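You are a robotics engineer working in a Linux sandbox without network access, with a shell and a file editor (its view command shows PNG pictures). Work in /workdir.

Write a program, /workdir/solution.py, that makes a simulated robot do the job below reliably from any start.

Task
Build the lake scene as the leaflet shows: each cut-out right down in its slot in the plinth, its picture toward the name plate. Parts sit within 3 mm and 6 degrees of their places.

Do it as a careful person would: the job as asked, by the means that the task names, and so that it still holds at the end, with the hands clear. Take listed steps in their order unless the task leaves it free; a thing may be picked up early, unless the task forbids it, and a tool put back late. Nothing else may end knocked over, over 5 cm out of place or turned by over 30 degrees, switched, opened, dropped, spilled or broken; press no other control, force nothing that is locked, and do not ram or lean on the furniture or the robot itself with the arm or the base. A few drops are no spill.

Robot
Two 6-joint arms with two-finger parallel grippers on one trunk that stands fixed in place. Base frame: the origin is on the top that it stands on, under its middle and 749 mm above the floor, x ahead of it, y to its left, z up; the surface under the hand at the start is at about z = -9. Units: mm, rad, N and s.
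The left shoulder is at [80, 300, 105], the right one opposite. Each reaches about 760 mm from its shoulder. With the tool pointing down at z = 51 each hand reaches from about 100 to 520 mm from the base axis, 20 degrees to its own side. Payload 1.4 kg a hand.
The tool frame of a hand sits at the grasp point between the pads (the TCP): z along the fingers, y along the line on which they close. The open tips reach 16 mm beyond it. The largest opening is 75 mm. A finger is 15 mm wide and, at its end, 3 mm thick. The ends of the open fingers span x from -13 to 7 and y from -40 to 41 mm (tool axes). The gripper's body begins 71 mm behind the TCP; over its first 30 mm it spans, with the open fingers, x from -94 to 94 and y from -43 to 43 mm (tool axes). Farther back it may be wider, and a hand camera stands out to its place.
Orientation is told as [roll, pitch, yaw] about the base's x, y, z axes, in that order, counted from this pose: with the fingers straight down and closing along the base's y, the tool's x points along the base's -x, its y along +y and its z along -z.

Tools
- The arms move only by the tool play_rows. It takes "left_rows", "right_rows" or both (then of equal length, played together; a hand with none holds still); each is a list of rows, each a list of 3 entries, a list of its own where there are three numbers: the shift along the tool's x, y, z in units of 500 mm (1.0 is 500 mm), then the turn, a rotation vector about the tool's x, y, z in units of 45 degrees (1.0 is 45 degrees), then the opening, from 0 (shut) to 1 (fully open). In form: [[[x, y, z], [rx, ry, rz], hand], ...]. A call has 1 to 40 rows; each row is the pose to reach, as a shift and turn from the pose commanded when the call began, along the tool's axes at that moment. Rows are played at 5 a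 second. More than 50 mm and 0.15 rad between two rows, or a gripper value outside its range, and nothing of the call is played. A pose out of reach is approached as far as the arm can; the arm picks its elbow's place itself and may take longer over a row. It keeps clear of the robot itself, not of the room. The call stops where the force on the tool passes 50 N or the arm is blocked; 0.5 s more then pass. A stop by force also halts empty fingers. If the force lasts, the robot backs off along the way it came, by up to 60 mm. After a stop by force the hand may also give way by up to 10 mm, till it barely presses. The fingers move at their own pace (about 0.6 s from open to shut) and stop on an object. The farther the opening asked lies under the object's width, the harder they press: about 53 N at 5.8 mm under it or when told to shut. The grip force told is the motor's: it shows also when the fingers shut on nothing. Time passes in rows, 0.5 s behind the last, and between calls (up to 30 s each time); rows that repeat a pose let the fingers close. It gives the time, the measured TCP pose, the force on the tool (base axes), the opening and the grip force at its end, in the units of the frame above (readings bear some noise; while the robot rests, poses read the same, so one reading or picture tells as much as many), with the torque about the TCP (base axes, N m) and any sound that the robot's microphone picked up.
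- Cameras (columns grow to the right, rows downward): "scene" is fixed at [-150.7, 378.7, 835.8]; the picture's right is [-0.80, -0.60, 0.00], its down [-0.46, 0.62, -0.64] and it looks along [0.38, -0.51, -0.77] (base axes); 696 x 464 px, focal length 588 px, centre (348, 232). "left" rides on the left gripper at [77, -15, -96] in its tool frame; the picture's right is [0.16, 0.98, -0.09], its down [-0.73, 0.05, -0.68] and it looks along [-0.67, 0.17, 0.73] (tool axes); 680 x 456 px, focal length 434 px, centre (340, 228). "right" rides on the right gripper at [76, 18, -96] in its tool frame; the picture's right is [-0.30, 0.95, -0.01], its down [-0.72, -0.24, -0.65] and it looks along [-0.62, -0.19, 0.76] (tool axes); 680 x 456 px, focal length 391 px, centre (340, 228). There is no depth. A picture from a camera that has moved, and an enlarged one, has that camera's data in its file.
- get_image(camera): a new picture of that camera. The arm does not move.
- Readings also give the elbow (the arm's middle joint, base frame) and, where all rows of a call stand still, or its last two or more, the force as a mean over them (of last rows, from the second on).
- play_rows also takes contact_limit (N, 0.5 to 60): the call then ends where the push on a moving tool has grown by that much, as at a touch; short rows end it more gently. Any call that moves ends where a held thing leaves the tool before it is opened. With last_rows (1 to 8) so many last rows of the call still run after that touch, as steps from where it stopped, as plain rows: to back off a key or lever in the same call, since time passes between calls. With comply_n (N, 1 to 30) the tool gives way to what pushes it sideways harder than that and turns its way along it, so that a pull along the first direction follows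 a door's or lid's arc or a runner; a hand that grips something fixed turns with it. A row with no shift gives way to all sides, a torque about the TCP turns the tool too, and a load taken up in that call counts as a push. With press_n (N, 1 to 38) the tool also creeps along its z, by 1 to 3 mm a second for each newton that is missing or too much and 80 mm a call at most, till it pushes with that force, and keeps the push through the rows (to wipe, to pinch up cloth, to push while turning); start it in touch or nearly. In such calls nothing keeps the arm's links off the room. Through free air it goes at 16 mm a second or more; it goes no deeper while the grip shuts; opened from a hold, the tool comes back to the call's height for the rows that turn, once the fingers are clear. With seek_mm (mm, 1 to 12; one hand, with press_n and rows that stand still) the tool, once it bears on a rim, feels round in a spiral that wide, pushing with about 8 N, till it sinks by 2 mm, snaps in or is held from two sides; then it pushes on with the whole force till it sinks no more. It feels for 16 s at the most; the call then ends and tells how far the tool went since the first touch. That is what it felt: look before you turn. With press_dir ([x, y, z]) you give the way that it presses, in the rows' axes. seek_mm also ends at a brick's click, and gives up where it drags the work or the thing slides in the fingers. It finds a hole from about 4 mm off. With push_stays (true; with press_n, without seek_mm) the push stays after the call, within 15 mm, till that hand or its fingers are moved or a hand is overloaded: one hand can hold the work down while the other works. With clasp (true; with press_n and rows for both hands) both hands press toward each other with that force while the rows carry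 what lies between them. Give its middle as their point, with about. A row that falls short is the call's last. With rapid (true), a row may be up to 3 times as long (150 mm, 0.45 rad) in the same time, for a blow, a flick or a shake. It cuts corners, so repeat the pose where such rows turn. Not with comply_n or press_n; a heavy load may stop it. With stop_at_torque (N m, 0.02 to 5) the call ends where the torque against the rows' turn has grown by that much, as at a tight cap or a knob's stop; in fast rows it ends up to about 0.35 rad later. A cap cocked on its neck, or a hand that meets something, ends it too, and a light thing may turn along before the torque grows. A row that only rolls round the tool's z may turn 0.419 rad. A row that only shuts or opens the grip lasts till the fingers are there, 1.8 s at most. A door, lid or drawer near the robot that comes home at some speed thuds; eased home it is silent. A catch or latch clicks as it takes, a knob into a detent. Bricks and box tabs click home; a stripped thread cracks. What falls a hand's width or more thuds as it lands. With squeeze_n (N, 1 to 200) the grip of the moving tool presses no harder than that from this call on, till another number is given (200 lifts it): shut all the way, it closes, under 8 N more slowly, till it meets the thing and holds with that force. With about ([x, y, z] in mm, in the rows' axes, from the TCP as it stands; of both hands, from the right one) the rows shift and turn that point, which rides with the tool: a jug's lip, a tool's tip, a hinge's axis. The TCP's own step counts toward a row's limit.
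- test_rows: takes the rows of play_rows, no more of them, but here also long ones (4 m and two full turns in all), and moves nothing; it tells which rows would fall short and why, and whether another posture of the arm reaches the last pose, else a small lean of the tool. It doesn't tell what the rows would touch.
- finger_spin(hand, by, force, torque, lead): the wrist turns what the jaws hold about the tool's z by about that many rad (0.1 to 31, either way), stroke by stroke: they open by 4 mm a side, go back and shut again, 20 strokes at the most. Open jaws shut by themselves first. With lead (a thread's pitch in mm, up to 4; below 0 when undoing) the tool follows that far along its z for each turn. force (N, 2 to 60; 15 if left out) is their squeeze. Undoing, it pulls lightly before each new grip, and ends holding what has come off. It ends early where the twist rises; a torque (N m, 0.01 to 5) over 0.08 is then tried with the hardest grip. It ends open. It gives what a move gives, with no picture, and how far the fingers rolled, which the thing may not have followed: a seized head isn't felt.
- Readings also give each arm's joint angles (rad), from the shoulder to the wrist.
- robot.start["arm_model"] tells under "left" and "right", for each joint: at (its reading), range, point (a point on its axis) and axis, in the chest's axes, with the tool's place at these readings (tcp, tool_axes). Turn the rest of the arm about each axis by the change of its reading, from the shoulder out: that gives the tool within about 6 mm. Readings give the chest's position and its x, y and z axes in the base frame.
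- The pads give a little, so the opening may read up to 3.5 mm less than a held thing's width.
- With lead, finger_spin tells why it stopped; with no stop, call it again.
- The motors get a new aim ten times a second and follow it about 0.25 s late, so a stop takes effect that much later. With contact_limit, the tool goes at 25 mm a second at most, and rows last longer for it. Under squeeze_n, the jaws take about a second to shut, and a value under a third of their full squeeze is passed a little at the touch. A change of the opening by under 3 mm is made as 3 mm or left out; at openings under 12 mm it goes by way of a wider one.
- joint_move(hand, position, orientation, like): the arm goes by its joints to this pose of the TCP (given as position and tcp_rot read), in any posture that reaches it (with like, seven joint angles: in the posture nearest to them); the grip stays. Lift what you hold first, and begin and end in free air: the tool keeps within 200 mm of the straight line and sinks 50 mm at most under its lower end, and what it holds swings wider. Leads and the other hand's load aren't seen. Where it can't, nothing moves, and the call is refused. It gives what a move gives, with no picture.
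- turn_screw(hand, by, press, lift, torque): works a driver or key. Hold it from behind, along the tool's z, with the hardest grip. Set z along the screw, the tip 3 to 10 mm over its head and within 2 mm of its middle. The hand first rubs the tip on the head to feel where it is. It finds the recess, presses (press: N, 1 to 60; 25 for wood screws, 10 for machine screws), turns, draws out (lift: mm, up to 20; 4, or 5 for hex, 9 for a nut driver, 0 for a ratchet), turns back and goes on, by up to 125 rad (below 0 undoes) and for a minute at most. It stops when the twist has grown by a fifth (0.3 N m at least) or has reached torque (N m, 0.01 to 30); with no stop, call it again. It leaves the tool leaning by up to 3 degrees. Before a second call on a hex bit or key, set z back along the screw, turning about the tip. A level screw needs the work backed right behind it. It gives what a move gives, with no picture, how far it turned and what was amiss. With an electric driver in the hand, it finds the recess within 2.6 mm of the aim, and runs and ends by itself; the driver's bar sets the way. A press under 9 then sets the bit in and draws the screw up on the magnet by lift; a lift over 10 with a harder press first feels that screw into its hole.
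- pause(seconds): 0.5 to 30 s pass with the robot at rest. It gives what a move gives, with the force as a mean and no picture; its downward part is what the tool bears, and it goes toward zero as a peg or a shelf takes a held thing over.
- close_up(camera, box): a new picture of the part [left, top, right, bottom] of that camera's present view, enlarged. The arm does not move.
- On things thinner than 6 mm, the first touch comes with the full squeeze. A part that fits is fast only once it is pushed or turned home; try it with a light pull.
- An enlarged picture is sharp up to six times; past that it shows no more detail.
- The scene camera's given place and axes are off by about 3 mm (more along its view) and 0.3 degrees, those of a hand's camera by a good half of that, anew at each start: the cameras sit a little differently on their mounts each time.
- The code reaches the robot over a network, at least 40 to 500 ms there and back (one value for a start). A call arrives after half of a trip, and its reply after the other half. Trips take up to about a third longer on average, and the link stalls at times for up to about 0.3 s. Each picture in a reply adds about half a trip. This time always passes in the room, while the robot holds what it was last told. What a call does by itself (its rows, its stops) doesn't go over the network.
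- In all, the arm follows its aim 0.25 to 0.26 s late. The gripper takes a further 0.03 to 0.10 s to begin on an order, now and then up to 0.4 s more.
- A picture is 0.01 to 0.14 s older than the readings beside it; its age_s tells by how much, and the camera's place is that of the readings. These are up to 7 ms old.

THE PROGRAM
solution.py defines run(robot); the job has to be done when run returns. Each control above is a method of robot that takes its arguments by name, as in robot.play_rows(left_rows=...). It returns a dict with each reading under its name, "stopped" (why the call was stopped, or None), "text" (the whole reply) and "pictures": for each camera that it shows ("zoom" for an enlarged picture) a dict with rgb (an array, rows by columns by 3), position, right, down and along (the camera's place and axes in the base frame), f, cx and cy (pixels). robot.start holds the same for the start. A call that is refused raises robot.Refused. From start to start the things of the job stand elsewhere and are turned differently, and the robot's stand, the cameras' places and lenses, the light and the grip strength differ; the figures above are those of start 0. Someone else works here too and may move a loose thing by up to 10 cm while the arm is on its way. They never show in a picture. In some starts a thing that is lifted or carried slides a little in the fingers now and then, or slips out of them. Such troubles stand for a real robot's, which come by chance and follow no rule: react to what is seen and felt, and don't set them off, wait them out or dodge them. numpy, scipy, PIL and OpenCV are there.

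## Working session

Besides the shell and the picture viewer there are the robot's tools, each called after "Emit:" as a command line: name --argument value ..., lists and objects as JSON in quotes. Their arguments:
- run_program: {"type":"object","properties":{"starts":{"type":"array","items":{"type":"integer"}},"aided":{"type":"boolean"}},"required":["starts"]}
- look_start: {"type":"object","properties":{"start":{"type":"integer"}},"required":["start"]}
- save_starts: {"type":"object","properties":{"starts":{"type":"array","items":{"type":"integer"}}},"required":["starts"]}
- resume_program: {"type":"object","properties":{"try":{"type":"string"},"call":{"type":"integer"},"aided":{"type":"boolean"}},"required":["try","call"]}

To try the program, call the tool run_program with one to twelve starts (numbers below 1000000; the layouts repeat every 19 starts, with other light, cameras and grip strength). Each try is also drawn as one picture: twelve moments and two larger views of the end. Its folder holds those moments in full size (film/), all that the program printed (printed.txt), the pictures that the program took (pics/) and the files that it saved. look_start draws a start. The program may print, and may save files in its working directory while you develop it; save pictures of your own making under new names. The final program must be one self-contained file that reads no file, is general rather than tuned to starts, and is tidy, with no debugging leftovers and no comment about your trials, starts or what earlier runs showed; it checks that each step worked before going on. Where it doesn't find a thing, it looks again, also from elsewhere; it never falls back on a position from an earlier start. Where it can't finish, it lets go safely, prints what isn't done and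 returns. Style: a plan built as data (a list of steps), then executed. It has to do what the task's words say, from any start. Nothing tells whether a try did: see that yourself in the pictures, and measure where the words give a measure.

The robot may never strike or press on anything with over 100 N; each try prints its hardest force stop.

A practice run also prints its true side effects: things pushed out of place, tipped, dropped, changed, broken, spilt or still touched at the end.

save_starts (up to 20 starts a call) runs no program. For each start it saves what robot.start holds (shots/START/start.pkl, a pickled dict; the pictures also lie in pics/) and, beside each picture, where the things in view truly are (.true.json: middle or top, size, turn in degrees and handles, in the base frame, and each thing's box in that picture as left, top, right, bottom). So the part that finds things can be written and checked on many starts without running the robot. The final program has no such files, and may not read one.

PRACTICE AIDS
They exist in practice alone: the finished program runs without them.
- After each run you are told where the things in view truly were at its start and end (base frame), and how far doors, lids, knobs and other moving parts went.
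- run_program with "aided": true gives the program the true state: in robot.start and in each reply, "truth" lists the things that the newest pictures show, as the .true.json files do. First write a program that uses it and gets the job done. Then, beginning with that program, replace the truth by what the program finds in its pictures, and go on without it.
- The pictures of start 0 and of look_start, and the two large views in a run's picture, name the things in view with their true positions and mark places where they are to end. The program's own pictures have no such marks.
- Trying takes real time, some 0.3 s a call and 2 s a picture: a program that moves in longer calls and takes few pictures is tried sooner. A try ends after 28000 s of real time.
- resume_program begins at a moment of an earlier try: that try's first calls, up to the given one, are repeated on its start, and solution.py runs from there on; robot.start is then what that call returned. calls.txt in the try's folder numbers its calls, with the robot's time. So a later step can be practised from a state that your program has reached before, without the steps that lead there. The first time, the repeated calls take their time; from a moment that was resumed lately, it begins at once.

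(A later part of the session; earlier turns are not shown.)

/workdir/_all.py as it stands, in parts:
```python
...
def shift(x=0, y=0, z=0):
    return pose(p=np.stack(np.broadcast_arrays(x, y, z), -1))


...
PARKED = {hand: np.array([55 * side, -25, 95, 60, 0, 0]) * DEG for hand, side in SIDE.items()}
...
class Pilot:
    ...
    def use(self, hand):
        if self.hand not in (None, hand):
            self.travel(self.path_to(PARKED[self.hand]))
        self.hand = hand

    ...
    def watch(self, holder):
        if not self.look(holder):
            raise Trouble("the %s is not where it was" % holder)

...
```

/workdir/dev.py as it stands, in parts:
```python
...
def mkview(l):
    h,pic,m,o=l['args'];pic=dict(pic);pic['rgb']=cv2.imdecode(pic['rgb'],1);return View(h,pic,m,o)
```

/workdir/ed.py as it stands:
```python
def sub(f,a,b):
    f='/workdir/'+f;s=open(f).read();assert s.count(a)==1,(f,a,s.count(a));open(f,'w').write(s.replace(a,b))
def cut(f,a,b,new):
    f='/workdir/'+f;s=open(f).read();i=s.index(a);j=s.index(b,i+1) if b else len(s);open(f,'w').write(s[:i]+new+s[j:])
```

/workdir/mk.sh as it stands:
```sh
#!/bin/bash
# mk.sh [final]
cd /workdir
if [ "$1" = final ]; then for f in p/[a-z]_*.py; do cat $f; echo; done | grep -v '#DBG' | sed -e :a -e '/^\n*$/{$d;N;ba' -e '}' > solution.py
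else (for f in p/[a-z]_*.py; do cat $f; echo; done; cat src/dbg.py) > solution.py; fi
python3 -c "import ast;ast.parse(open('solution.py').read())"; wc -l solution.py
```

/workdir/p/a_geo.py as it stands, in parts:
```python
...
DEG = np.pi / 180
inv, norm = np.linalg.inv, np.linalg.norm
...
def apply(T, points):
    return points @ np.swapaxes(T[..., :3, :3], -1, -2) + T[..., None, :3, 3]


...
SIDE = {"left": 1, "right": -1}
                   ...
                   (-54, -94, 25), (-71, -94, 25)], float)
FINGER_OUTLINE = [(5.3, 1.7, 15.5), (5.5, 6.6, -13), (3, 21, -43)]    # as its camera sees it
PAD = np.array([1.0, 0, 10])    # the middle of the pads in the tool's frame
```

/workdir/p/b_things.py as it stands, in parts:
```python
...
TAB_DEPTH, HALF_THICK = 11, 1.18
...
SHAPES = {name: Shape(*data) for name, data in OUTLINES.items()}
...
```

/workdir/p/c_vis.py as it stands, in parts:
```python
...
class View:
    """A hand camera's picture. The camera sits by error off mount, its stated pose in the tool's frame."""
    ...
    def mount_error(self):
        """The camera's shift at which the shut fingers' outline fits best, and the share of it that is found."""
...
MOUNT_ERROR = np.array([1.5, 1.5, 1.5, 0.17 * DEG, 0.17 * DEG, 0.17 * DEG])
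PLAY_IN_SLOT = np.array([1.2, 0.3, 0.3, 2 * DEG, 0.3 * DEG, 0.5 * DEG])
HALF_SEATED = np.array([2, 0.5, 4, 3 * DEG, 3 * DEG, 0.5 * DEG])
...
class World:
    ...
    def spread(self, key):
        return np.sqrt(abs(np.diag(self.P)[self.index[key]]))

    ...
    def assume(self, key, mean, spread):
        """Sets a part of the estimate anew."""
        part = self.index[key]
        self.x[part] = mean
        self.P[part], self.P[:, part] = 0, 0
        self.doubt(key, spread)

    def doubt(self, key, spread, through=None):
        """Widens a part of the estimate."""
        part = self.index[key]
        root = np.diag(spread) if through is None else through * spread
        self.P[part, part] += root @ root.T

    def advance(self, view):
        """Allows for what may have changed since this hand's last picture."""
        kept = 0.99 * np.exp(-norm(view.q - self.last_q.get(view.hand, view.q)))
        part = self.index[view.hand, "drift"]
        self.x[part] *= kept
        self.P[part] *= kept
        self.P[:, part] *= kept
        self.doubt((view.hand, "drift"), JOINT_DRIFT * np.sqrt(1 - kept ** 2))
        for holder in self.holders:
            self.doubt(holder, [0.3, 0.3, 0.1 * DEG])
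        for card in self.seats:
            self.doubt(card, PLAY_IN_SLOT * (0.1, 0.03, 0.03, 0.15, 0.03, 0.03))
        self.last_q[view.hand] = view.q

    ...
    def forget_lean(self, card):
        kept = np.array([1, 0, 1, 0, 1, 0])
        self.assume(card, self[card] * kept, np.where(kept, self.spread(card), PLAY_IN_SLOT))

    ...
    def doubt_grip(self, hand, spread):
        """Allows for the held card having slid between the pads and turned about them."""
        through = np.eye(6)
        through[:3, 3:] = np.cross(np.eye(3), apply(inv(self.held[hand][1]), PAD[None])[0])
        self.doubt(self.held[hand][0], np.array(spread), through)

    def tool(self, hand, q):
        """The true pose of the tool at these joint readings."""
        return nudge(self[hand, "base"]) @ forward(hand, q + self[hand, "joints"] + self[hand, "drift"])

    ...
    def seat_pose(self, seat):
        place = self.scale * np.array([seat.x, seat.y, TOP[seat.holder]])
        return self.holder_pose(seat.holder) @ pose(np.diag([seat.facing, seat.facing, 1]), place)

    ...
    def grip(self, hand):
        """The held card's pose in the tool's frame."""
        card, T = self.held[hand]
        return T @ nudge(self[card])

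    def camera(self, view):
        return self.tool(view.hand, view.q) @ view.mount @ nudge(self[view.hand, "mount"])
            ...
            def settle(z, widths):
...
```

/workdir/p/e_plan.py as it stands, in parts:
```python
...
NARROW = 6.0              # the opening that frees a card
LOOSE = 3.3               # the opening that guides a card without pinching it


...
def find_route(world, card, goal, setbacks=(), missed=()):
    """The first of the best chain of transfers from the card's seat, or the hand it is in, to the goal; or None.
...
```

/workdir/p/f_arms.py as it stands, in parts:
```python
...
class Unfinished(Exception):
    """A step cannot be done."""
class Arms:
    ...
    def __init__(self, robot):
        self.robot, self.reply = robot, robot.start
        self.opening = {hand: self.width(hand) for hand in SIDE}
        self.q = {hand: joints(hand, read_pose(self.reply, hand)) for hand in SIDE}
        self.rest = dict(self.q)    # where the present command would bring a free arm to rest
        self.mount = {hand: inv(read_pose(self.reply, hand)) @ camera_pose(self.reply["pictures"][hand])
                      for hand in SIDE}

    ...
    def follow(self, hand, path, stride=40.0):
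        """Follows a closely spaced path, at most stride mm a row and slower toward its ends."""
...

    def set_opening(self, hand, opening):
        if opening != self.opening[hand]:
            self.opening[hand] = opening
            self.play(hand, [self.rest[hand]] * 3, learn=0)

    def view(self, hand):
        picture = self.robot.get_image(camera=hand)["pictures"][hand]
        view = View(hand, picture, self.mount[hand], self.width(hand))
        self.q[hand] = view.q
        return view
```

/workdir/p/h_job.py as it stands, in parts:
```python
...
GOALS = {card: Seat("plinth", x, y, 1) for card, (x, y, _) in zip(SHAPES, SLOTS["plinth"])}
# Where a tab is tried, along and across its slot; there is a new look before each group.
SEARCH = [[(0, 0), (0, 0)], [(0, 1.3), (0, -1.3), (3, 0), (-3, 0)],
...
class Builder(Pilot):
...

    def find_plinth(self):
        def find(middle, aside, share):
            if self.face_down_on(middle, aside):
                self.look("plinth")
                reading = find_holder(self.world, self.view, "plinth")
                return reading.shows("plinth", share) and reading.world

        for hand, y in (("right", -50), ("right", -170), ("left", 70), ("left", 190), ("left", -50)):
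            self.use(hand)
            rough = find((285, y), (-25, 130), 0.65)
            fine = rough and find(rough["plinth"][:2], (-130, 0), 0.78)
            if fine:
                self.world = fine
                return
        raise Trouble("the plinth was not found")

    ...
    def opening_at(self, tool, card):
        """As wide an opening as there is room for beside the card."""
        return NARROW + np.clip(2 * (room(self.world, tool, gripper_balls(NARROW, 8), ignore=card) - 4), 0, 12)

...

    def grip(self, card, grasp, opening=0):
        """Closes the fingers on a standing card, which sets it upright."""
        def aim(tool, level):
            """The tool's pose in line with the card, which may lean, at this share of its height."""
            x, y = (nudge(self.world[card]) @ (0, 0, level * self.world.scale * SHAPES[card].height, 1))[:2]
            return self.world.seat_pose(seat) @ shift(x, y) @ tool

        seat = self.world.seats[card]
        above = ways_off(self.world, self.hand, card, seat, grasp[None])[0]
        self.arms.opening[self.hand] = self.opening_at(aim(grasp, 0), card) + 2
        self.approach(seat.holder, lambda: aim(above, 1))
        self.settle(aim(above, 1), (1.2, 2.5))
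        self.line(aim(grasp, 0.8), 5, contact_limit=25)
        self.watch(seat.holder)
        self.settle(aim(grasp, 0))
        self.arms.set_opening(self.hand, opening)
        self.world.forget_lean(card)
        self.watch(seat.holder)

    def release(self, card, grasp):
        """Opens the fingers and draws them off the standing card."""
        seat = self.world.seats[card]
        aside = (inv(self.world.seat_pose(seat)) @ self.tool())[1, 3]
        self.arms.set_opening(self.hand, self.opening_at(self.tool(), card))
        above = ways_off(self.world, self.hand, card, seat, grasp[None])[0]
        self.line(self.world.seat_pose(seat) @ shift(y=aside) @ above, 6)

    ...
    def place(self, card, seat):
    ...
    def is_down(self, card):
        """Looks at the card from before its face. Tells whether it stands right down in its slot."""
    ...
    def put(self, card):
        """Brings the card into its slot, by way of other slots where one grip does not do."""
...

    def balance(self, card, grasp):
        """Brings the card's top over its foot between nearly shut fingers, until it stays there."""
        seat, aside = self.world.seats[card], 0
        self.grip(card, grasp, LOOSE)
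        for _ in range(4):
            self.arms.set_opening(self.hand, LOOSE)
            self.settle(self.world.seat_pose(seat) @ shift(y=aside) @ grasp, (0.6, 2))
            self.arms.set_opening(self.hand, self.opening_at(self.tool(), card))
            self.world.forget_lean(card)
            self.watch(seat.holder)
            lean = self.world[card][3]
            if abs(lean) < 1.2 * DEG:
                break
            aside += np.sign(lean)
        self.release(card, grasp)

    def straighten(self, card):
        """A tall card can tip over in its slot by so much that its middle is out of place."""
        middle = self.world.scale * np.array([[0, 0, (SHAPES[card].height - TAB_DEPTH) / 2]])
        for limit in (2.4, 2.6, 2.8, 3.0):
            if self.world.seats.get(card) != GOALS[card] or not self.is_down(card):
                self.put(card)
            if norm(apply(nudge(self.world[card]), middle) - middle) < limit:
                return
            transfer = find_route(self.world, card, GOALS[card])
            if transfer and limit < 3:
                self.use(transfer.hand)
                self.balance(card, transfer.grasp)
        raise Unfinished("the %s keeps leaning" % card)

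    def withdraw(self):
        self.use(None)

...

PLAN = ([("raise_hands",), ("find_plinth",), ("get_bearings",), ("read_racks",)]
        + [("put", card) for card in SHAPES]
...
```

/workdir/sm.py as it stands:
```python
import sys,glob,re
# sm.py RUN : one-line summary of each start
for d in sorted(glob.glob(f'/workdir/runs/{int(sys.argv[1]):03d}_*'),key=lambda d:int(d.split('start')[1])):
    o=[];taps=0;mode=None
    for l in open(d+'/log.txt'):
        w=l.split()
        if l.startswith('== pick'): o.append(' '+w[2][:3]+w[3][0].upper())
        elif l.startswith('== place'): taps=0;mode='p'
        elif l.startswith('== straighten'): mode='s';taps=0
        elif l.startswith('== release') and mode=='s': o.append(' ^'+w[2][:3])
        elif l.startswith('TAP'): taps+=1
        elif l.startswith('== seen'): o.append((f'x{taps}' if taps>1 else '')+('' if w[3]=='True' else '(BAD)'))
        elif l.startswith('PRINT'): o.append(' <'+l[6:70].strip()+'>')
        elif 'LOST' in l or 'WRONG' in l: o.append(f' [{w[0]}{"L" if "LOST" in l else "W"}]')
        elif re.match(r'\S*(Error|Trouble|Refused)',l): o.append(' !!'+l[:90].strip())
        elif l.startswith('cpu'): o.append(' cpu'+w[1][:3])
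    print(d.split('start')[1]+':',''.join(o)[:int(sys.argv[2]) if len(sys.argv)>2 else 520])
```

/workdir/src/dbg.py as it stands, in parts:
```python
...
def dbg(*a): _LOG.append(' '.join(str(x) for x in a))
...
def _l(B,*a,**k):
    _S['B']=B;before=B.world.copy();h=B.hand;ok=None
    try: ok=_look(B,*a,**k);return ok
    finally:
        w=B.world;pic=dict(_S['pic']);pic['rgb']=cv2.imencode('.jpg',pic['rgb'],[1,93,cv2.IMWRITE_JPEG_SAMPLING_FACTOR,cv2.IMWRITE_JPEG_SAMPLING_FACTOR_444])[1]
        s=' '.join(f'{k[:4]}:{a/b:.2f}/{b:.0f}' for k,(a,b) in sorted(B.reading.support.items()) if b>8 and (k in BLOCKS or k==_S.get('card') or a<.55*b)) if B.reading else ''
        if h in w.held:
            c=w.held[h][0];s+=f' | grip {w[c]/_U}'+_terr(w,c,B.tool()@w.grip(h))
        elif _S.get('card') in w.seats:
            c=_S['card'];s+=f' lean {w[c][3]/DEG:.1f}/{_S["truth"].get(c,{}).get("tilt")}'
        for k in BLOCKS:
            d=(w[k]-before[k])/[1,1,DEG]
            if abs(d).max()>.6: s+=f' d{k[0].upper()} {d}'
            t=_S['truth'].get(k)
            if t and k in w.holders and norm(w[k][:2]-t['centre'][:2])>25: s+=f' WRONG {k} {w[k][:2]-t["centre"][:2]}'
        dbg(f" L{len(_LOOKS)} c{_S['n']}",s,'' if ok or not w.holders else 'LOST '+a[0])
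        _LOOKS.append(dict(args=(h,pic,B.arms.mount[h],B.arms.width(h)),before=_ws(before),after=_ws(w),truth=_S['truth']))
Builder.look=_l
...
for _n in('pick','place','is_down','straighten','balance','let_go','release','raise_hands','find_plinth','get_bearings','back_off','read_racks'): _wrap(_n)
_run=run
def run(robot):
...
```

```bash
cd /workdir && python3 - <<'E'
from ed import *
f='p/c_vis.py'
cut(f,'    def doubt(self, key','    def advance(','''    def doubt(self, key, spread, pivot=None):
        """Widens a part of the estimate; if it is a pose, the doubt may be about turns round a pivot."""
        part, root = self.index[key], np.diag(spread).astype(float)
        if pivot is not None:
            root[:3, 3:] = np.cross(np.eye(3), pivot) * spread[3:]
        self.P[part, part] += root @ root.T

''')
cut(f,'        through = np.eye(6)','    def tool(','''        card, T = self.held[hand]
        self.doubt(card, spread, apply(inv(T), PAD[None])[0])

''')
sub(f,'PLAY_IN_SLOT = ','MOUNT_ERROR_LEFT = np.array([0.15, 0.3, 1, 0.15 * DEG, 0.15 * DEG, 0.15 * DEG])    # once the fingers are found\nPLAY_IN_SLOT = ')
sub('p/a_geo.py','[(5.3, 1.7, 15.5), (5.5, 6.6, -13), (3, 21, -43)]','[(5.4, 1.7, 15), (5.5, 6.6, -12.3), (5.9, 19.1, -43)]')
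f='p/f_arms.py'
sub(f,'''                      for hand in SIDE}

    def width''','''                      for hand in SIDE}
        self.mount_error = {hand: np.zeros(3) for hand in SIDE}

    def width''')
sub(f,'self.mount[hand], self.width(hand))','self.mount[hand], self.width(hand), self.mount_error[hand])')
f='p/h_job.py'
sub(f,'''    def find_plinth(self):''','''    def find_fingers(self, hand):
        """Finds how the hand's camera sits, by where it sees its own fingers."""
        for wrist in (0, -25, 20):
            self.arms.follow(hand, np.linspace(self.arms.q[hand], PARKED[hand] + (0, 0, 0, wrist * DEG, 0, 0), 30))
            view = self.arms.view(hand)
            error, share = view.mount_error()
            if share > 0.6:
                self.arms.mount_error[hand] = error
                self.world.assume((hand, "mount"), 0, np.zeros(6))
                self.world.doubt((hand, "mount"), MOUNT_ERROR_LEFT, apply(inv(view.mount), PAD[None])[0])
                return

    def find_plinth(self):''')
sub(f,'''PLAN = ([("raise_hands",), ("find_plinth",), ("get_bearings",), ("read_racks",)]''','''PLAN = ([("raise_hands",), ("find_fingers", "left"), ("find_fingers", "right"),
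         ("find_plinth",), ("get_bearings",), ("read_racks",)]''')
sub('src/dbg.py','B.arms.width(h)),before','B.arms.width(h),B.arms.mount_error[h]),before')
sub('src/dbg.py','_run=run','''_me=View.mount_error
def _m(v):
    r=_me(v);dbg('MOUNT',v.hand,*r);return r
View.mount_error=_m
_run=run''')
sub('dev.py',"h,pic,m,o=l['args']","h,pic,*a=l['args']");sub('dev.py','View(h,pic,m,o)','View(h,pic,*a)')
E
for s in 63 68 70 71 72; do echo "-- $s"; sed -n '/straighten sky/,$p' runs/021_start$s/log.txt | grep "seen\| L[0-9]\|== bal" | sed 's/boar:[^ ]* //; s/ c[0-9]* / /' | tr -s ' ' | cut -c1-100| tr '\n' ';'; echo; done; sed -n '/balance sky/,$p' runs/021_start72/log.txt | head -32 | tr -s ' ' | cut -c1-100
```

```text
-- 63
 L128 plin:0.69/18 lean 0.4/0 ;== seen sky True [ 0.4 0.1 -0. -2.9 -0. -0. ] true[-0.2 2.6 0.5]t3/0;== balance sky right ; L129 plin:0.78/46 sky:0.92/36 lean -2.8/3 ; L130 plin:0.93/37 sky:0.58/57 lean -2.8/3 ; L131 plin:0.91/61 sky:0.56/56 lean -2.9/3 ; L132 plin:0.93/61 sky:0.84/28 lean -0.7/1 ; L133 plin:0.94/60 sky:0.53/53 lean -0.1/0 ; L134 plin:0.91/35 sky:0.73/65 lean -0.1/0 ;== seen sky True [ 0.4 -0.1 0. -0.1 -0. 0. ] true[0.4 0.7 0.5]t0/0;
-- 68
 L119 plin:0.67/34 lean 0.7/0 ;== seen sky True [ 0.4 0.1 -0. -2. -0. -0. ] true[0.8 1.1 0.1]t2/0;
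-- 70
 L120 plin:0.88/20 lean 0.9/0 ;== seen sky True [ 0.1 -0. 0. -2.7 -0. -0. ] true[ 0.3 2.4 -0.2]t3/0;
-- 71
 L110 plin:0.70/15 lean 0.7/0 ;== seen sky True [ 0.1 -0. 0. -3.1 0. 0. ] true[ 0.7 2.8 -0.3]t3/0;== balance sky right ; L111 plin:0.58/45 sky:0.96/62 lean -3.0/3 ; L112 plin:0.69/40 sky:0.48/52 lean -3.1/3 ; L113 plin:0.64/73 sky:0.35/46 lean -3.2/3 ; L114 plin:0.68/85 sky:0.51/24 lean -0.5/0 ; L115 plin:0.59/82 sky:0.43/38 lean 1.2/1 ; L116 plin:0.53/85 sky:0.16/42 lean -0.2/3 ; L117 sky:0.72/79 lean -3.0/3 ;== seen sky True [ 0.4 0.2 0. -3. -0. 0. ] true[ 0.7 3.1 -0.3]t3/0;== balance sky right ; L118 sky:0.62/81 lean -3.1/3 ; L119 plin:0.76/27 sky:0.46/52 lean -3.1/3 ; L120 plin:0.66/67 sky:0.45/37 lean -3.0/3 ; L121 plin:0.62/72 sky:0.72/24 lean -0.1/0 ; L122 plin:0.62/71 sky:0.48/29 lean -2.7/2 ; L123 plin:0.70/71 sky:0.51/39 lean 2.1/2 ; L124 plin:0.71/72 sky:0.57/36 lean 3.0/3 ; L125 plin:0.55/75 sky:0.49/37 lean 0.3/0 ; L126 sky:0.68/82 lean 0.2/0 ;== seen sky True [ 0.5 0.1 0. 0.2 -0. 0. ] true[ 0.8 0.1 -0.3]t0/0;
-- 72
 L101 plin:0.88/90 lean 0.3/None ;== seen sky True [ 0.4 0.3 -0. -3.1 -0. -0. ] true[0.6 2.9 0.1]t3/0;== balance sky left ; L102 plin:0.79/57 sky:0.83/72 lean -3.1/3 ; L103 plin:0.82/76 sky:0.68/65 lean -3.3/3 ; L104 plin:0.86/94 sky:0.65/67 lean -3.4/3 ; L105 plin:0.86/113 sky:0.96/24 lean -0.4/0 ; L106 plin:0.84/97 sky:0.65/67 lean -2.4/2 ; L107 plin:0.81/99 sky:0.75/55 lean -3.5/3 ; L108 plin:0.87/109 sky:0.59/48 lean 3.0/3 ; L109 plin:0.80/98 sky:0.77/54 lean -3.2/3 ; L110 plin:0.89/88 sky:0.91/90 lean -3.3/3 ;== seen sky True [ 0.4 0.3 -0. -3.3 -0. -0. ] true[1. 2.7 0.1]t3/0;== balance sky left ; L111 plin:0.78/82 sky:0.93/58 lean -3.3/3 dP [-1. -1. -0.2] dB [-0.8 -1.1 -0.1] ; L112 plin:0.67/160 sky:0.58/75 lean -3.2/3 ; L113 plin:0.68/147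 sky:0.56/78 lean -3.3/3 ; L114 plin:0.72/150 sky:0.87/24 lean 0.2/0 ; L115 plin:0.65/148 sky:0.85/35 lean -3.4/3 ; L116 plin:0.78/125 sky:0.60/68 lean 3.2/3 ; L117 plin:0.65/148 sky:0.83/34 lean -3.3/3 dB [0.1 0.8 0. ] ; L118 plin:0.64/152 sky:0.59/46 lean -2.6/3 ; L119 plin:0.91/87 sky:0.90/90 lean -2.6/3 dP [1.7 1.4 0.2] dB [1.7 1.5 0.2] ;== seen sky True [ 0.4 0.2 0. -2.6 0. 0. ] true[0.8 2.8 0.1]t3/0;
== balance sky left 
 c326 l n9 t540 lag [-1.2 -1.2 -1. ] F [-2. 4. -4.] w 19.8 
 L102 c327 boar:0.85/182 plin:0.79/57 sky:0.83/72 lean -3.1/3 
 c328 l n8 t543 lag [0.9 0.5 1.1] F [ 2. -2. 2.] w 19.8 
 L103 c329 boar:0.87/241 plin:0.82/76 sky:0.68/65 lean -3.3/3 
 c330 l n1 t544 lag [-0.5 -0.5 -0.7] F [-1. 1. -2.] w 19.8 
 c331 l n7 t547 lag [-1.1 0.2 -0.5] F [-0. -0. 1.] w 19.8 {'contact_limit': 25} 
 L104 c332 boar:0.88/238 plin:0.86/94 sky:0.65/67 lean -3.4/3 
 c333 l n1 t548 lag [-0.2 -0.3 -0.6] F [-1. 2. -3.] w 19.8 
 c334 l n3 t550 lag [ 0.2 -0.3 -0.3] F [1. 2. 0.] w 3.6 
 L105 c335 boar:0.86/245 plin:0.86/113 sky:0.96/24 lean -0.4/0 
 c336 l n1 t551 lag [-0.2 0.4 -0.2] F [ 2. -2. 2.] w 3.6 
 c337 l n3 t553 lag [-0.2 0.6 0.3] F [0. 0. 1.] w 17.6 
 L106 c338 boar:0.88/236 plin:0.84/97 sky:0.65/67 lean -2.4/2 
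 c339 l n3 t555 lag [0.2 0.3 0.3] F [-1. 0. -0.] w 3.2 
 c340 l n1 t556 lag [ 0.8 0.2 -0.1] F [-1. 3. -2.] w 3.2 
 c341 l n3 t557 lag [-0.1 0. -0.4] F [ 0. 0. -0.] w 18.0 
 L107 c342 boar:0.88/236 plin:0.81/99 sky:0.75/55 lean -3.5/3 
 c343 l n3 t559 lag [0. 0.3 0.3] F [ 2. -0. 1.] w 4.2 
 c344 l n1 t560 lag [0.3 0.4 0.3] F [-3. 5. -4.] w 4.2 
 c345 l n3 t562 lag [-0.2 0. -0. ] F [0. 0. 0.] w 18.4 
 L108 c346 boar:0.88/236 plin:0.87/109 sky:0.59/48 lean 3.0/3 
 c347 l n3 t564 lag [0.2 0.1 0.4] F [-1. 1. -1.] w 2.6 
 c348 l n1 t565 lag [ 0.4 -0.7 0.7] F [ 1. -1. 1.] w 2.6 
 c349 l n1 t566 lag [ 0.1 -0.1 -0. ] F [-2. 1. -1.] w 2.6 
 c350 l n3 t567 lag [ 0. -0.1 -0. ] F [-0. 0. -1.] w 17.6 
 L109 c351 boar:0.88/237 plin:0.80/98 sky:0.77/54 lean -3.2/3 
== release sky left 
 c352 l n6 t570 lag [ 0.3 -0.1 -0.3] F [-2. 4. -3.] w 17.6 
 c353 l n13 t573 lag [-1. 0.5 -0.3] F [-4. 4. -3.] w 17.6 
 L110 c354 boar:0.89/81 plin:0.89/88 sky:0.91/90 lean -3.3/3 
== seen sky True [ 0.4 0.3 -0. -3.3 -0. -0. ] true[1. 2.7 0.1]t3/0
```

```bash
cd /workdir && python3 - <<'E'
from ed import *
f='p/h_job.py'
cut(f,'    def balance(self','    def withdraw(','''    def balance(self, card, grasp):
        """Holds the card upright in its slot and lets go, until it stays so."""
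        seat, aside = self.world.seats[card], 0
        self.grip(card, grasp)
        for _ in range(5):
            self.arms.set_opening(self.hand, 0)
            self.arms.set_opening(self.hand, self.opening_at(self.tool(), card), rows=12)
            self.world.forget_lean(card)
            self.watch(seat.holder)
            lean = self.world[card][3]
            if abs(lean) < 1.2 * DEG:
                break
            aside += 0.6 * np.sign(lean)
            self.settle(self.world.seat_pose(seat) @ shift(y=aside) @ grasp, (0.6, 2))
        self.release(card, grasp)

    def straighten(self, card):
        """A tall card can tip over in its slot by so much that its middle is out of place."""
        for limit in (2.5, 2.7, 2.8, TOLERANCE):
            if self.world.seats.get(card) != GOALS[card] or not self.is_down(card):
                self.put(card)
            slid, _, _, lean, _, _ = self.world[card]
            if np.hypot(slid, lean * self.world.scale * (SHAPES[card].height + TAB_DEPTH) / 2) < limit:
                return
            transfer = find_route(self.world, card, GOALS[card])
            if transfer and limit < TOLERANCE:
                self.use(transfer.hand)
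                self.balance(card, transfer.grasp)
        raise Unfinished("the %s keeps leaning" % card)

''')
sub(f,'grasp, opening=0):','grasp):');sub(f,'set_opening(self.hand, opening)','set_opening(self.hand, 0)');sub(f,'"""Closes the fingers on','"""Shuts the fingers on')
sub(f,'# Where a tab is tried','TOLERANCE = 3.0\n# Where a tab is tried')
sub('p/e_plan.py','LOOSE = 3.3               # the opening that guides a card without pinching it\n','')
sub('p/f_arms.py','opening):\n        if','opening, rows=3):\n        if');sub('p/f_arms.py','* 3, learn=0','* rows, learn=0')
sub('sm.py',"elif l.startswith('== release') and mode=='s': o.append(' ^'+w[2][:3])","elif l.startswith('== balance'): o.append(' ^'+w[2][:3])\n        elif mode=='s' and ' n12 ' in l and last.split()[-1] not in l: o.append('.')")
sub('sm.py',"        w=l.split()\n","        last=cur;cur=l;w=l.split()\n");sub('sm.py','mode=None','mode=None;cur=""')
sub('sm.py',"elif l.startswith('PRINT'):","elif l.startswith('PRINT The lake'): o.append(' DONE')\n        elif l.startswith('PRINT'):")
E
./mk.sh
```

```text
1558 solution.py
```

Emit:
run_program --starts '[64,72,75,76,77,78,79,80,81,82,83,84]' --aided true

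```text
start 64: the program ran to its end; ended at 518 s after 315 calls; force stops 0; side effects: none; picture: runs/022_start64/film.png
truly, at the start (base frame, mm): slotted plinth middle [293.0, -176.0, 14.0], turned 174.0 degrees; sky cut-out middle [337.0, -376.0, 68.0], turned -95.0 degrees; mountain cut-out middle [374.0, 82.0, 52.0], turned -95.0 degrees; hill cut-out middle [288.0, -372.0, 35.0], turned -95.0 degrees; maple cut-out middle [325.0, 39.0, 56.0], turned -95.0 degrees; pine cut-out middle [332.0, 135.0, 52.0], turned 85.0 degrees; lake cut-out middle [281.0, 90.0, 23.0], turned 85.0 degrees; boat cut-out middle [198.0, -320.0, 40.0], turned 85.0 degrees; swan cut-out middle [238.0, 139.0, 30.0], turned -95.0 degrees; reed cut-out middle [237.0, -417.0, 31.0], turned 85.0 degrees; tent cut-out middle [230.0, 50.0, 26.0], turned 85.0 degrees; lake scene work board middle [284.0, -141.0, 4.0], turned -95.0 degrees; lake scene leaflet middle [566.0, -114.0, 125.0], turned -91.0 degrees
truly, at the end (base frame, mm): slotted plinth middle [293.0, -176.0, 14.0], turned 174.0 degrees; sky cut-out middle [287.0, -237.0, 80.0], turned 174.0 degrees; mountain cut-out middle [288.0, -216.0, 64.0], turned 174.0 degrees; hill cut-out middle [291.0, -196.0, 47.0], turned 174.0 degrees; maple cut-out middle [349.0, -182.0, 68.0], turned 173.0 degrees; pine cut-out middle [230.0, -169.0, 64.0], turned 173.0 degrees; lake cut-out middle [295.0, -155.0, 34.0], turned 174.0 degrees; boat cut-out middle [317.0, -137.0, 52.0], turned 174.0 degrees; swan cut-out middle [271.0, -132.0, 42.0], turned 174.0 degrees; reed cut-out middle [360.0, -121.0, 42.0], turned 174.0 degrees; tent cut-out middle [242.0, -108.0, 37.0], turned 174.0 degrees; label middle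 [18.0, -810.0, 67.0], turned -95.0 degrees; label feeder middle [66.0, -815.0, 29.0], turned -95.0 degrees

start 72: the program ran to its end; ended at 550 s after 337 calls; force stops 0; side effects: none; picture: runs/022_start72/film.png
truly, at the start (base frame, mm): slotted plinth middle [265.0, -23.0, 16.0], turned 2.0 degrees; sky cut-out middle [358.0, -255.0, 68.0], turned -95.0 degrees; mountain cut-out middle [393.0, 186.0, 53.0], turned -95.0 degrees; hill cut-out middle [312.0, -251.0, 37.0], turned -95.0 degrees; maple cut-out middle [345.0, 144.0, 57.0], turned -95.0 degrees; pine cut-out middle [352.0, 236.0, 52.0], turned 85.0 degrees; lake cut-out middle [303.0, 193.0, 24.0], turned 85.0 degrees; boat cut-out middle [225.0, -202.0, 41.0], turned 85.0 degrees; swan cut-out middle [261.0, 240.0, 32.0], turned -95.0 degrees; reed cut-out middle [263.0, -294.0, 32.0], turned 85.0 degrees; mat cleaner bottle middle [354.0, 376.0, 64.0], turned 112.0 degrees; glue bottle middle [394.0, -523.0, 82.0], turned -171.0 degrees; lake scene leaflet middle [545.0, -99.0, 128.0], turned -101.0 degrees; brush pot middle [229.0, 453.0, 42.0], turned 150.0 degrees; lake scene work board middle [307.0, -29.0, 6.0], turned -95.0 degrees
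truly, at the end (base frame, mm): slotted plinth middle [265.0, -23.0, 16.0], turned 2.0 degrees; sky cut-out middle [263.0, 38.0, 79.0], turned 2.0 degrees; mountain cut-out middle [263.0, 15.0, 64.0], turned 2.0 degrees; hill cut-out middle [264.0, -3.0, 48.0], turned 2.0 degrees; maple cut-out middle [210.0, -25.0, 68.0], turned 2.0 degrees; pine cut-out middle [325.0, -21.0, 64.0], turned 2.0 degrees; lake cut-out middle [265.0, -43.0, 36.0], turned 2.0 degrees; boat cut-out middle [247.0, -63.0, 53.0], turned 1.0 degrees; swan cut-out middle [292.0, -62.0, 43.0], turned 1.0 degrees; tent cut-out middle [323.0, -81.0, 39.0], turned 2.0 degrees; brush pot middle [229.0, 453.0, 42.0], turned 150.0 degrees; glue bottle middle [394.0, -523.0, 82.0], turned -171.0 degrees; mat cleaner bottle middle [354.0, 376.0, 64.0], turned 112.0 degrees; label middle [45.0, -700.0, 70.0], turned -95.0 degrees; label feeder middle [93.0, -704.0, 32.0], turned -95.0 degrees

start 75: the program ran to its end; ended at 586 s after 359 calls; force stops 0; side effects: none; picture: runs/022_start75/film.png
truly, at the start (base frame, mm): slotted plinth middle [287.0, -48.0, 16.0], turned 172.0 degrees; sky cut-out middle [381.0, -269.0, 70.0], turned -88.0 degrees; mountain cut-out middle [332.0, -271.0, 54.0], turned 92.0 degrees; hill cut-out middle [361.0, 191.0, 38.0], turned 92.0 degrees; maple cut-out middle [318.0, 142.0, 59.0], turned -88.0 degrees; lake cut-out middle [267.0, 187.0, 25.0], turned 92.0 degrees; boat cut-out middle [236.0, -230.0, 42.0], turned 92.0 degrees; swan cut-out middle [219.0, 231.0, 32.0], turned -88.0 degrees; reed cut-out middle [287.0, -321.0, 33.0], turned 92.0 degrees; tent cut-out middle [222.0, 141.0, 28.0], turned 92.0 degrees; brush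 pot middle [534.0, -452.0, 42.0], turned 63.0 degrees; lake scene leaflet middle [541.0, -95.0, 117.0], turned -92.0 degrees; glue bottle middle [224.0, -532.0, 82.0], turned 40.0 degrees; lake scene work board middle [300.0, -42.0, 6.0], turned -88.0 degrees
truly, at the end (base frame, mm): slotted plinth middle [287.0, -48.0, 16.0], turned 172.0 degrees; sky cut-out middle [278.0, -109.0, 82.0], turned 172.0 degrees; mountain cut-out middle [282.0, -88.0, 66.0], turned 172.0 degrees; hill cut-out middle [284.0, -68.0, 49.0], turned 172.0 degrees; maple cut-out middle [344.0, -56.0, 70.0], turned 172.0 degrees; pine cut-out middle [226.0, -39.0, 66.0], turned 172.0 degrees; lake cut-out middle [290.0, -27.0, 36.0], turned 172.0 degrees; boat cut-out middle [312.0, -10.0, 54.0], turned 172.0 degrees; swan cut-out middle [267.0, -3.0, 44.0], turned 172.0 degrees; reed cut-out middle [356.0, 5.0, 44.0], turned 172.0 degrees; tent cut-out middle [238.0, 22.0, 40.0], turned 172.0 degrees; glue bottle middle [224.0, -532.0, 82.0], turned 40.0 degrees; label middle [119.0, -739.0, 69.0], turned -88.0 degrees; label feeder middle [167.0, -737.0, 32.0], turned -88.0 degrees; brush pot middle [534.0, -452.0, 42.0], turned 63.0 degrees

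start 76: the program ran to its end; ended at 509 s after 331 calls; force stops 0; side effects: none; picture: runs/022_start76/film.png
truly, at the start (base frame, mm): slotted plinth middle [229.0, -66.0, 12.0], turned -27.0 degrees; sky cut-out middle [351.0, -268.0, 63.0], turned -85.0 degrees; mountain cut-out middle [305.0, -272.0, 49.0], turned 95.0 degrees; hill cut-out middle [309.0, 167.0, 33.0], turned 95.0 degrees; maple cut-out middle [270.0, 119.0, 53.0], turned -85.0 degrees; pine cut-out middle [260.0, 210.0, 48.0], turned 95.0 degrees; lake cut-out middle [220.0, 159.0, 20.0], turned 95.0 degrees; boat cut-out middle [212.0, -239.0, 37.0], turned 95.0 degrees; swan cut-out middle [171.0, 198.0, 28.0], turned -85.0 degrees; reed cut-out middle [265.0, -323.0, 28.0], turned 95.0 degrees; tent cut-out middle [179.0, 113.0, 23.0], turned 95.0 degrees; lake scene leaflet middle [535.0, -71.0, 121.0], turned -78.0 degrees; lake scene work board middle [262.0, -57.0, 2.0], turned -85.0 degrees
truly, at the end (base frame, mm): slotted plinth middle [229.0, -66.0, 12.0], turned -27.0 degrees; sky cut-out middle [256.0, -14.0, 75.0], turned -27.0 degrees; mountain cut-out middle [248.0, -32.0, 60.0], turned -27.0 degrees; hill cut-out middle [239.0, -49.0, 44.0], turned -27.0 degrees; maple cut-out middle [181.0, -41.0, 64.0], turned -27.0 degrees; pine cut-out middle [283.0, -93.0, 60.0], turned -27.0 degrees; lake cut-out middle [221.0, -83.0, 32.0], turned -27.0 degrees; boat cut-out middle [194.0, -92.0, 49.0], turned -27.0 degrees; swan cut-out middle [234.0, -112.0, 39.0], turned -28.0 degrees; reed cut-out middle [152.0, -92.0, 39.0], turned -27.0 degrees; tent cut-out middle [252.0, -143.0, 35.0], turned -27.0 degrees; label middle [120.0, -763.0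, 67.0], turned -85.0 degrees; label feeder middle [168.0, -758.0, 29.0], turned -85.0 degrees

start 77: the program ran to its end; ended at 528 s after 350 calls; force stops 0; side effects: none; picture: runs/022_start77/film.png
truly, at the start (base frame, mm): slotted plinth middle [297.0, 17.0, 18.0], turned -95.0 degrees; sky cut-out middle [366.0, -218.0, 70.0], turned -91.0 degrees; mountain cut-out middle [318.0, -218.0, 55.0], turned 89.0 degrees; hill cut-out middle [372.0, 229.0, 38.0], turned 89.0 degrees; maple cut-out middle [327.0, 184.0, 59.0], turned -91.0 degrees; pine cut-out middle [327.0, 277.0, 54.0], turned 89.0 degrees; lake cut-out middle [281.0, 230.0, 26.0], turned 89.0 degrees; boat cut-out middle [228.0, -173.0, 43.0], turned 89.0 degrees; swan cut-out middle [236.0, 275.0, 33.0], turned -91.0 degrees; reed cut-out middle [272.0, -264.0, 34.0], turned 89.0 degrees; tent cut-out middle [234.0, 188.0, 29.0], turned 89.0 degrees; gold mist bottle middle [307.0, -457.0, 66.0], turned 40.0 degrees; lake scene leaflet middle [548.0, 57.0, 119.0], turned -97.0 degrees; lake scene work board middle [300.0, 6.0, 8.0], turned -91.0 degrees
truly, at the end (base frame, mm): slotted plinth middle [297.0, 17.0, 18.0], turned -95.0 degrees; sky cut-out middle [357.0, 11.0, 81.0], turned -95.0 degrees; mountain cut-out middle [337.0, 14.0, 66.0], turned -95.0 degrees; hill cut-out middle [317.0, 15.0, 50.0], turned -95.0 degrees; maple cut-out middle [302.0, 72.0, 70.0], turned -95.0 degrees; pine cut-out middle [292.0, -44.0, 66.0], turned -95.0 degrees; lake cut-out middle [277.0, 18.0, 37.0], turned -95.0 degrees; boat cut-out middle [259.0, 40.0, 55.0], turned -95.0 degrees; reed cut-out middle [243.0, 81.0, 45.0], turned -95.0 degrees; gold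 mist bottle middle [307.0, -457.0, 66.0], turned 40.0 degrees

start 78: the program ran to its end; ended at 661 s after 413 calls; force stops 0; side effects: none; picture: runs/022_start78/film.png
truly, at the start (base frame, mm): slotted plinth middle [328.0, -79.0, 15.0], turned 89.0 degrees; sky cut-out middle [413.0, -300.0, 69.0], turned -86.0 degrees; mountain cut-out middle [364.0, -303.0, 54.0], turned 94.0 degrees; hill cut-out middle [379.0, 166.0, 37.0], turned 94.0 degrees; maple cut-out middle [337.0, 116.0, 58.0], turned -86.0 degrees; pine cut-out middle [328.0, 213.0, 53.0], turned 94.0 degrees; lake cut-out middle [284.0, 160.0, 24.0], turned 94.0 degrees; boat cut-out middle [265.0, -265.0, 42.0], turned 94.0 degrees; swan cut-out middle [233.0, 202.0, 31.0], turned -86.0 degrees; reed cut-out middle [319.0, -356.0, 32.0], turned 94.0 degrees; tent cut-out middle [240.0, 112.0, 27.0], turned 94.0 degrees; lake scene work board middle [324.0, -72.0, 4.0], turned -86.0 degrees; lake scene leaflet middle [596.0, -91.0, 124.0], turned -77.0 degrees; mat cleaner bottle middle [631.0, 259.0, 62.0], turned -17.0 degrees
truly, at the end (base frame, mm): slotted plinth middle [328.0, -79.0, 15.0], turned 89.0 degrees; sky cut-out middle [266.0, -78.0, 81.0], turned 89.0 degrees; mountain cut-out middle [287.0, -78.0, 65.0], turned 89.0 degrees; hill cut-out middle [307.0, -78.0, 49.0], turned 89.0 degrees; maple cut-out middle [327.0, -136.0, 70.0], turned 89.0 degrees; pine cut-out middle [329.0, -16.0, 65.0], turned 89.0 degrees; lake cut-out middle [349.0, -79.0, 35.0], turned 89.0 degrees; boat cut-out middle [369.0, -100.0, 54.0], turned 89.0 degrees; swan cut-out middle [370.0, -53.0, 44.0], turned 89.0 degrees; reed cut-out middle [390.0, -141.0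, 44.0], turned 89.0 degrees; tent cut-out middle [392.0, -21.0, 39.0], turned 89.0 degrees; label middle [164.0, -774.0, 68.0], turned -86.0 degrees; label feeder middle [212.0, -771.0, 30.0], turned -86.0 degrees

start 79: the program ran to its end; ended at 620 s after 448 calls; force stops 0; side effects: none; picture: runs/022_start79/film.png
truly, at the start (base frame, mm): slotted plinth middle [307.0, -112.0, 16.0], turned -91.0 degrees; sky cut-out middle [402.0, -324.0, 68.0], turned -83.0 degrees; mountain cut-out middle [348.0, 118.0, 53.0], turned -83.0 degrees; hill cut-out middle [356.0, -329.0, 37.0], turned -83.0 degrees; maple cut-out middle [309.0, 68.0, 57.0], turned -83.0 degrees; pine cut-out middle [297.0, 160.0, 53.0], turned 97.0 degrees; lake cut-out middle [257.0, 107.0, 24.0], turned 97.0 degrees; boat cut-out middle [260.0, -298.0, 42.0], turned 97.0 degrees; swan cut-out middle [207.0, 145.0, 32.0], turned -83.0 degrees; reed cut-out middle [316.0, -382.0, 32.0], turned 97.0 degrees; tent cut-out middle [217.0, 59.0, 27.0], turned 97.0 degrees; lake scene work board middle [306.0, -111.0, 6.0], turned -83.0 degrees; lake scene leaflet middle [557.0, -45.0, 125.0], turned -93.0 degrees
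truly, at the end (base frame, mm): slotted plinth middle [307.0, -112.0, 16.0], turned -91.0 degrees; sky cut-out middle [367.0, -113.0, 79.0], turned -91.0 degrees; mountain cut-out middle [347.0, -113.0, 64.0], turned -91.0 degrees; hill cut-out middle [327.0, -112.0, 48.0], turned -91.0 degrees; maple cut-out middle [308.0, -57.0, 68.0], turned -91.0 degrees; lake cut-out middle [287.0, -112.0, 36.0], turned -91.0 degrees; boat cut-out middle [268.0, -92.0, 53.0], turned -91.0 degrees; swan cut-out middle [267.0, -137.0, 43.0], turned -92.0 degrees; reed cut-out middle [249.0, -52.0, 43.0], turned -91.0 degrees; tent cut-out middle [246.0, -167.0, 39.0], turned -91.0 degrees; label middle [183.0, -821.0, 70.0], turned -83.0 degrees; label feeder middle [231.0, -815.0, 32.0], turned -83.0 degrees

start 80: the program ran to its end; ended at 619 s after 348 calls; force stops 0; side effects: none; picture: runs/022_start80/film.png
truly, at the start (base frame, mm): slotted plinth middle [240.0, -26.0, 20.0], turned -50.0 degrees; sky cut-out middle [337.0, -291.0, 75.0], turned -97.0 degrees; mountain cut-out middle [287.0, -285.0, 59.0], turned 83.0 degrees; hill cut-out middle [390.0, 175.0, 42.0], turned 83.0 degrees; maple cut-out middle [338.0, 133.0, 63.0], turned -97.0 degrees; pine cut-out middle [348.0, 230.0, 58.0], turned 84.0 degrees; lake cut-out middle [294.0, 186.0, 28.0], turned 83.0 degrees; boat cut-out middle [197.0, -230.0, 47.0], turned 83.0 degrees; swan cut-out middle [252.0, 238.0, 36.0], turned -97.0 degrees; reed cut-out middle [234.0, -329.0, 37.0], turned 83.0 degrees; tent cut-out middle [242.0, 147.0, 32.0], turned 83.0 degrees; brush pot middle [564.0, 357.0, 45.0], turned -95.0 degrees; lake scene work board middle [291.0, -50.0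, 9.0], turned -97.0 degrees; lake scene leaflet middle [558.0, 2.0, 136.0], turned -103.0 degrees
truly, at the end (base frame, mm): slotted plinth middle [241.0, -26.0, 20.0], turned -49.0 degrees; sky cut-out middle [288.0, 16.0, 87.0], turned -49.0 degrees; mountain cut-out middle [272.0, 2.0, 71.0], turned -49.0 degrees; hill cut-out middle [257.0, -12.0, 53.0], turned -49.0 degrees; maple cut-out middle [203.0, 18.0, 75.0], turned -49.0 degrees; pine cut-out middle [284.0, -73.0, 71.0], turned -49.0 degrees; lake cut-out middle [225.0, -40.0, 40.0], turned -49.0 degrees; boat cut-out middle [196.0, -38.0, 59.0], turned -50.0 degrees; swan cut-out middle [227.0, -74.0, 49.0], turned -49.0 degrees; reed cut-out middle [153.0, -19.0, 49.0], turned -49.0 degrees; tent cut-out middle [232.0, -112.0, 44.0], turned -49.0 degrees

start 81: the program ran to its end; ended at 658 s after 376 calls; force stops 0; side effects: none; picture: runs/022_start81/film.png
truly, at the start (base frame, mm): slotted plinth middle [271.0, -109.0, 17.0], turned 171.0 degrees; sky cut-out middle [368.0, -327.0, 72.0], turned -95.0 degrees; mountain cut-out middle [410.0, 140.0, 56.0], turned -95.0 degrees; hill cut-out middle [319.0, -323.0, 39.0], turned -95.0 degrees; maple cut-out middle [359.0, 96.0, 60.0], turned -95.0 degrees; pine cut-out middle [366.0, 193.0, 55.0], turned 85.0 degrees; lake cut-out middle [314.0, 149.0, 26.0], turned 85.0 degrees; swan cut-out middle [271.0, 199.0, 34.0], turned -95.0 degrees; reed cut-out middle [266.0, -368.0, 34.0], turned 85.0 degrees; tent cut-out middle [262.0, 108.0, 29.0], turned 85.0 degrees; lake scene work board middle [316.0, -87.0, 6.0], turned -95.0 degrees; lake scene leaflet middle [586.0, -81.0, 136.0], turned -100.0 degrees
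truly, at the end (base frame, mm): slotted plinth middle [271.0, -109.0, 17.0], turned 171.0 degrees; sky cut-out middle [260.0, -171.0, 84.0], turned 171.0 degrees; mountain cut-out middle [264.0, -150.0, 68.0], turned 171.0 degrees; hill cut-out middle [267.0, -130.0, 51.0], turned 171.0 degrees; maple cut-out middle [328.0, -118.0, 72.0], turned 170.0 degrees; pine cut-out middle [208.0, -99.0, 68.0], turned 171.0 degrees; lake cut-out middle [274.0, -88.0, 38.0], turned 171.0 degrees; boat cut-out middle [297.0, -71.0, 56.0], turned 171.0 degrees; swan cut-out middle [251.0, -63.0, 46.0], turned 170.0 degrees; reed cut-out middle [342.0, -57.0, 46.0], turned 171.0 degrees; tent cut-out middle [222.0, -37.0, 41.0], turned 170.0 degrees; label middle [47.0, -755.0, 70.0], turned -95.0 degrees; label feeder middle [95.0, -760.0, 32.0], turned -95.0 degrees

start 82: the program ran to its end; ended at 625 s after 380 calls; force stops 0; side effects: none; picture: runs/022_start82/film.png
truly, at the start (base frame, mm): slotted plinth middle [323.0, 46.0, 21.0], turned -104.0 degrees; sky cut-out middle [367.0, -184.0, 73.0], turned -96.0 degrees; mountain cut-out middle [320.0, -178.0, 58.0], turned 84.0 degrees; hill cut-out middle [415.0, 261.0, 42.0], turned 84.0 degrees; maple cut-out middle [366.0, 221.0, 62.0], turned -96.0 degrees; pine cut-out middle [375.0, 314.0, 58.0], turned 84.0 degrees; lake cut-out middle [324.0, 271.0, 29.0], turned 84.0 degrees; boat cut-out middle [234.0, -126.0, 47.0], turned 84.0 degrees; swan cut-out middle [283.0, 320.0, 37.0], turned -96.0 degrees; reed cut-out middle [269.0, -221.0, 37.0], turned 84.0 degrees; tent cut-out middle [274.0, 234.0, 32.0], turned 84.0 degrees; lake scene leaflet middle [597.0, 114.0, 137.0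], turned -100.0 degrees; mat cleaner bottle middle [277.0, 525.0, 69.0], turned 154.0 degrees; lake scene work board middle [322.0, 46.0, 11.0], turned -96.0 degrees; gold mist bottle middle [153.0, 500.0, 69.0], turned 153.0 degrees
truly, at the end (base frame, mm): slotted plinth middle [323.0, 45.0, 21.0], turned -104.0 degrees; sky cut-out middle [381.0, 31.0, 85.0], turned -104.0 degrees; mountain cut-out middle [362.0, 36.0, 69.0], turned -104.0 degrees; hill cut-out middle [342.0, 40.0, 53.0], turned -104.0 degrees; maple cut-out middle [337.0, 99.0, 74.0], turned -103.0 degrees; pine cut-out middle [309.0, -14.0, 69.0], turned -103.0 degrees; lake cut-out middle [304.0, 51.0, 41.0], turned -104.0 degrees; boat cut-out middle [289.0, 73.0, 58.0], turned -104.0 degrees; swan cut-out middle [278.0, 30.0, 49.0], turned -103.0 degrees; reed cut-out middle [279.0, 117.0, 48.0], turned -103.0 degrees; tent cut-out middle [251.0, 4.0, 44.0], turned -104.0 degrees; gold mist bottle middle [153.0, 500.0, 69.0], turned 153.0 degrees; mat cleaner bottle middle [277.0, 525.0, 69.0], turned 154.0 degrees

start 83: the program ran to its end; ended at 473 s after 319 calls; force stops 0; side effects: none; picture: runs/022_start83/film.png
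truly, at the start (base frame, mm): slotted plinth middle [293.0, -176.0, 14.0], turned 174.0 degrees; sky cut-out middle [337.0, -376.0, 68.0], turned -95.0 degrees; mountain cut-out middle [374.0, 82.0, 52.0], turned -95.0 degrees; hill cut-out middle [288.0, -372.0, 35.0], turned -95.0 degrees; maple cut-out middle [325.0, 39.0, 56.0], turned -95.0 degrees; pine cut-out middle [332.0, 135.0, 52.0], turned 85.0 degrees; lake cut-out middle [281.0, 90.0, 23.0], turned 85.0 degrees; boat cut-out middle [198.0, -320.0, 40.0], turned 85.0 degrees; swan cut-out middle [238.0, 139.0, 30.0], turned -95.0 degrees; reed cut-out middle [237.0, -417.0, 31.0], turned 85.0 degrees; tent cut-out middle [230.0, 50.0, 26.0], turned 85.0 degrees; lake scene work board middle [284.0, -141.0, 4.0], turned -95.0 degrees; lake scene leaflet middle [566.0, -114.0, 125.0], turned -91.0 degrees
truly, at the end (base frame, mm): slotted plinth middle [293.0, -176.0, 14.0], turned 174.0 degrees; sky cut-out middle [286.0, -237.0, 80.0], turned 174.0 degrees; mountain cut-out middle [289.0, -217.0, 64.0], turned 174.0 degrees; hill cut-out middle [291.0, -196.0, 47.0], turned 174.0 degrees; maple cut-out middle [350.0, -182.0, 68.0], turned 174.0 degrees; pine cut-out middle [231.0, -169.0, 64.0], turned 174.0 degrees; lake cut-out middle [295.0, -155.0, 34.0], turned 174.0 degrees; boat cut-out middle [317.0, -137.0, 52.0], turned 174.0 degrees; swan cut-out middle [271.0, -132.0, 42.0], turned 174.0 degrees; reed cut-out middle [360.0, -121.0, 42.0], turned 174.0 degrees; tent cut-out middle [242.0, -108.0, 37.0], turned 174.0 degrees; label middle [18.0, -810.0, 67.0], turned -95.0 degrees; label feeder middle [66.0, -815.0, 29.0], turned -95.0 degrees

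start 84: the program ran to its end; ended at 677 s after 428 calls; force stops 0; side effects: none; picture: runs/022_start84/film.png
truly, at the start (base frame, mm): slotted plinth middle [313.0, -136.0, 13.0], turned -96.0 degrees; sky cut-out middle [377.0, -376.0, 67.0], turned -93.0 degrees; mountain cut-out middle [396.0, 82.0, 51.0], turned 87.0 degrees; hill cut-out middle [329.0, -374.0, 35.0], turned 87.0 degrees; maple cut-out middle [349.0, 37.0, 55.0], turned -93.0 degrees; pine cut-out middle [352.0, 133.0, 51.0], turned 87.0 degrees; lake cut-out middle [303.0, 86.0, 22.0], turned 87.0 degrees; boat cut-out middle [237.0, -325.0, 39.0], turned 87.0 degrees; swan cut-out middle [258.0, 133.0, 29.0], turned -93.0 degrees; reed cut-out middle [280.0, -420.0, 30.0], turned 87.0 degrees; tent cut-out middle [254.0, 44.0, 25.0], turned 87.0 degrees; brush pot middle [503.0, -386.0, 39.0], turned 95.0 degrees; mat cleaner bottle middle [593.0, 306.0, 61.0], turned -84.0 degrees; lake scene work board middle [316.0, -144.0, 3.0], turned -93.0 degrees; lake scene leaflet middle [585.0, -47.0, 130.0], turned -91.0 degrees
truly, at the end (base frame, mm): slotted plinth middle [313.0, -136.0, 13.0], turned -96.0 degrees; sky cut-out middle [374.0, -143.0, 78.0], turned -96.0 degrees; mountain cut-out middle [354.0, -141.0, 63.0], turned -96.0 degrees; hill cut-out middle [333.0, -139.0, 46.0], turned -96.0 degrees; maple cut-out middle [319.0, -80.0, 67.0], turned -96.0 degrees; pine cut-out middle [307.0, -198.0, 63.0], turned -96.0 degrees; lake cut-out middle [293.0, -134.0, 33.0], turned -96.0 degrees; boat cut-out middle [275.0, -112.0, 51.0], turned -96.0 degrees; swan cut-out middle [270.0, -158.0, 41.0], turned -96.0 degrees; reed cut-out middle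 [259.0, -70.0, 41.0], turned -96.0 degrees; tent cut-out middle [246.0, -188.0, 37.0], turned -96.0 degrees; label middle [77.0, -823.0, 67.0], turned -93.0 degrees; label feeder middle [125.0, -826.0, 29.0], turned -93.0 degrees; brush pot middle [503.0, -386.0, 39.0], turned 95.0 degrees
```

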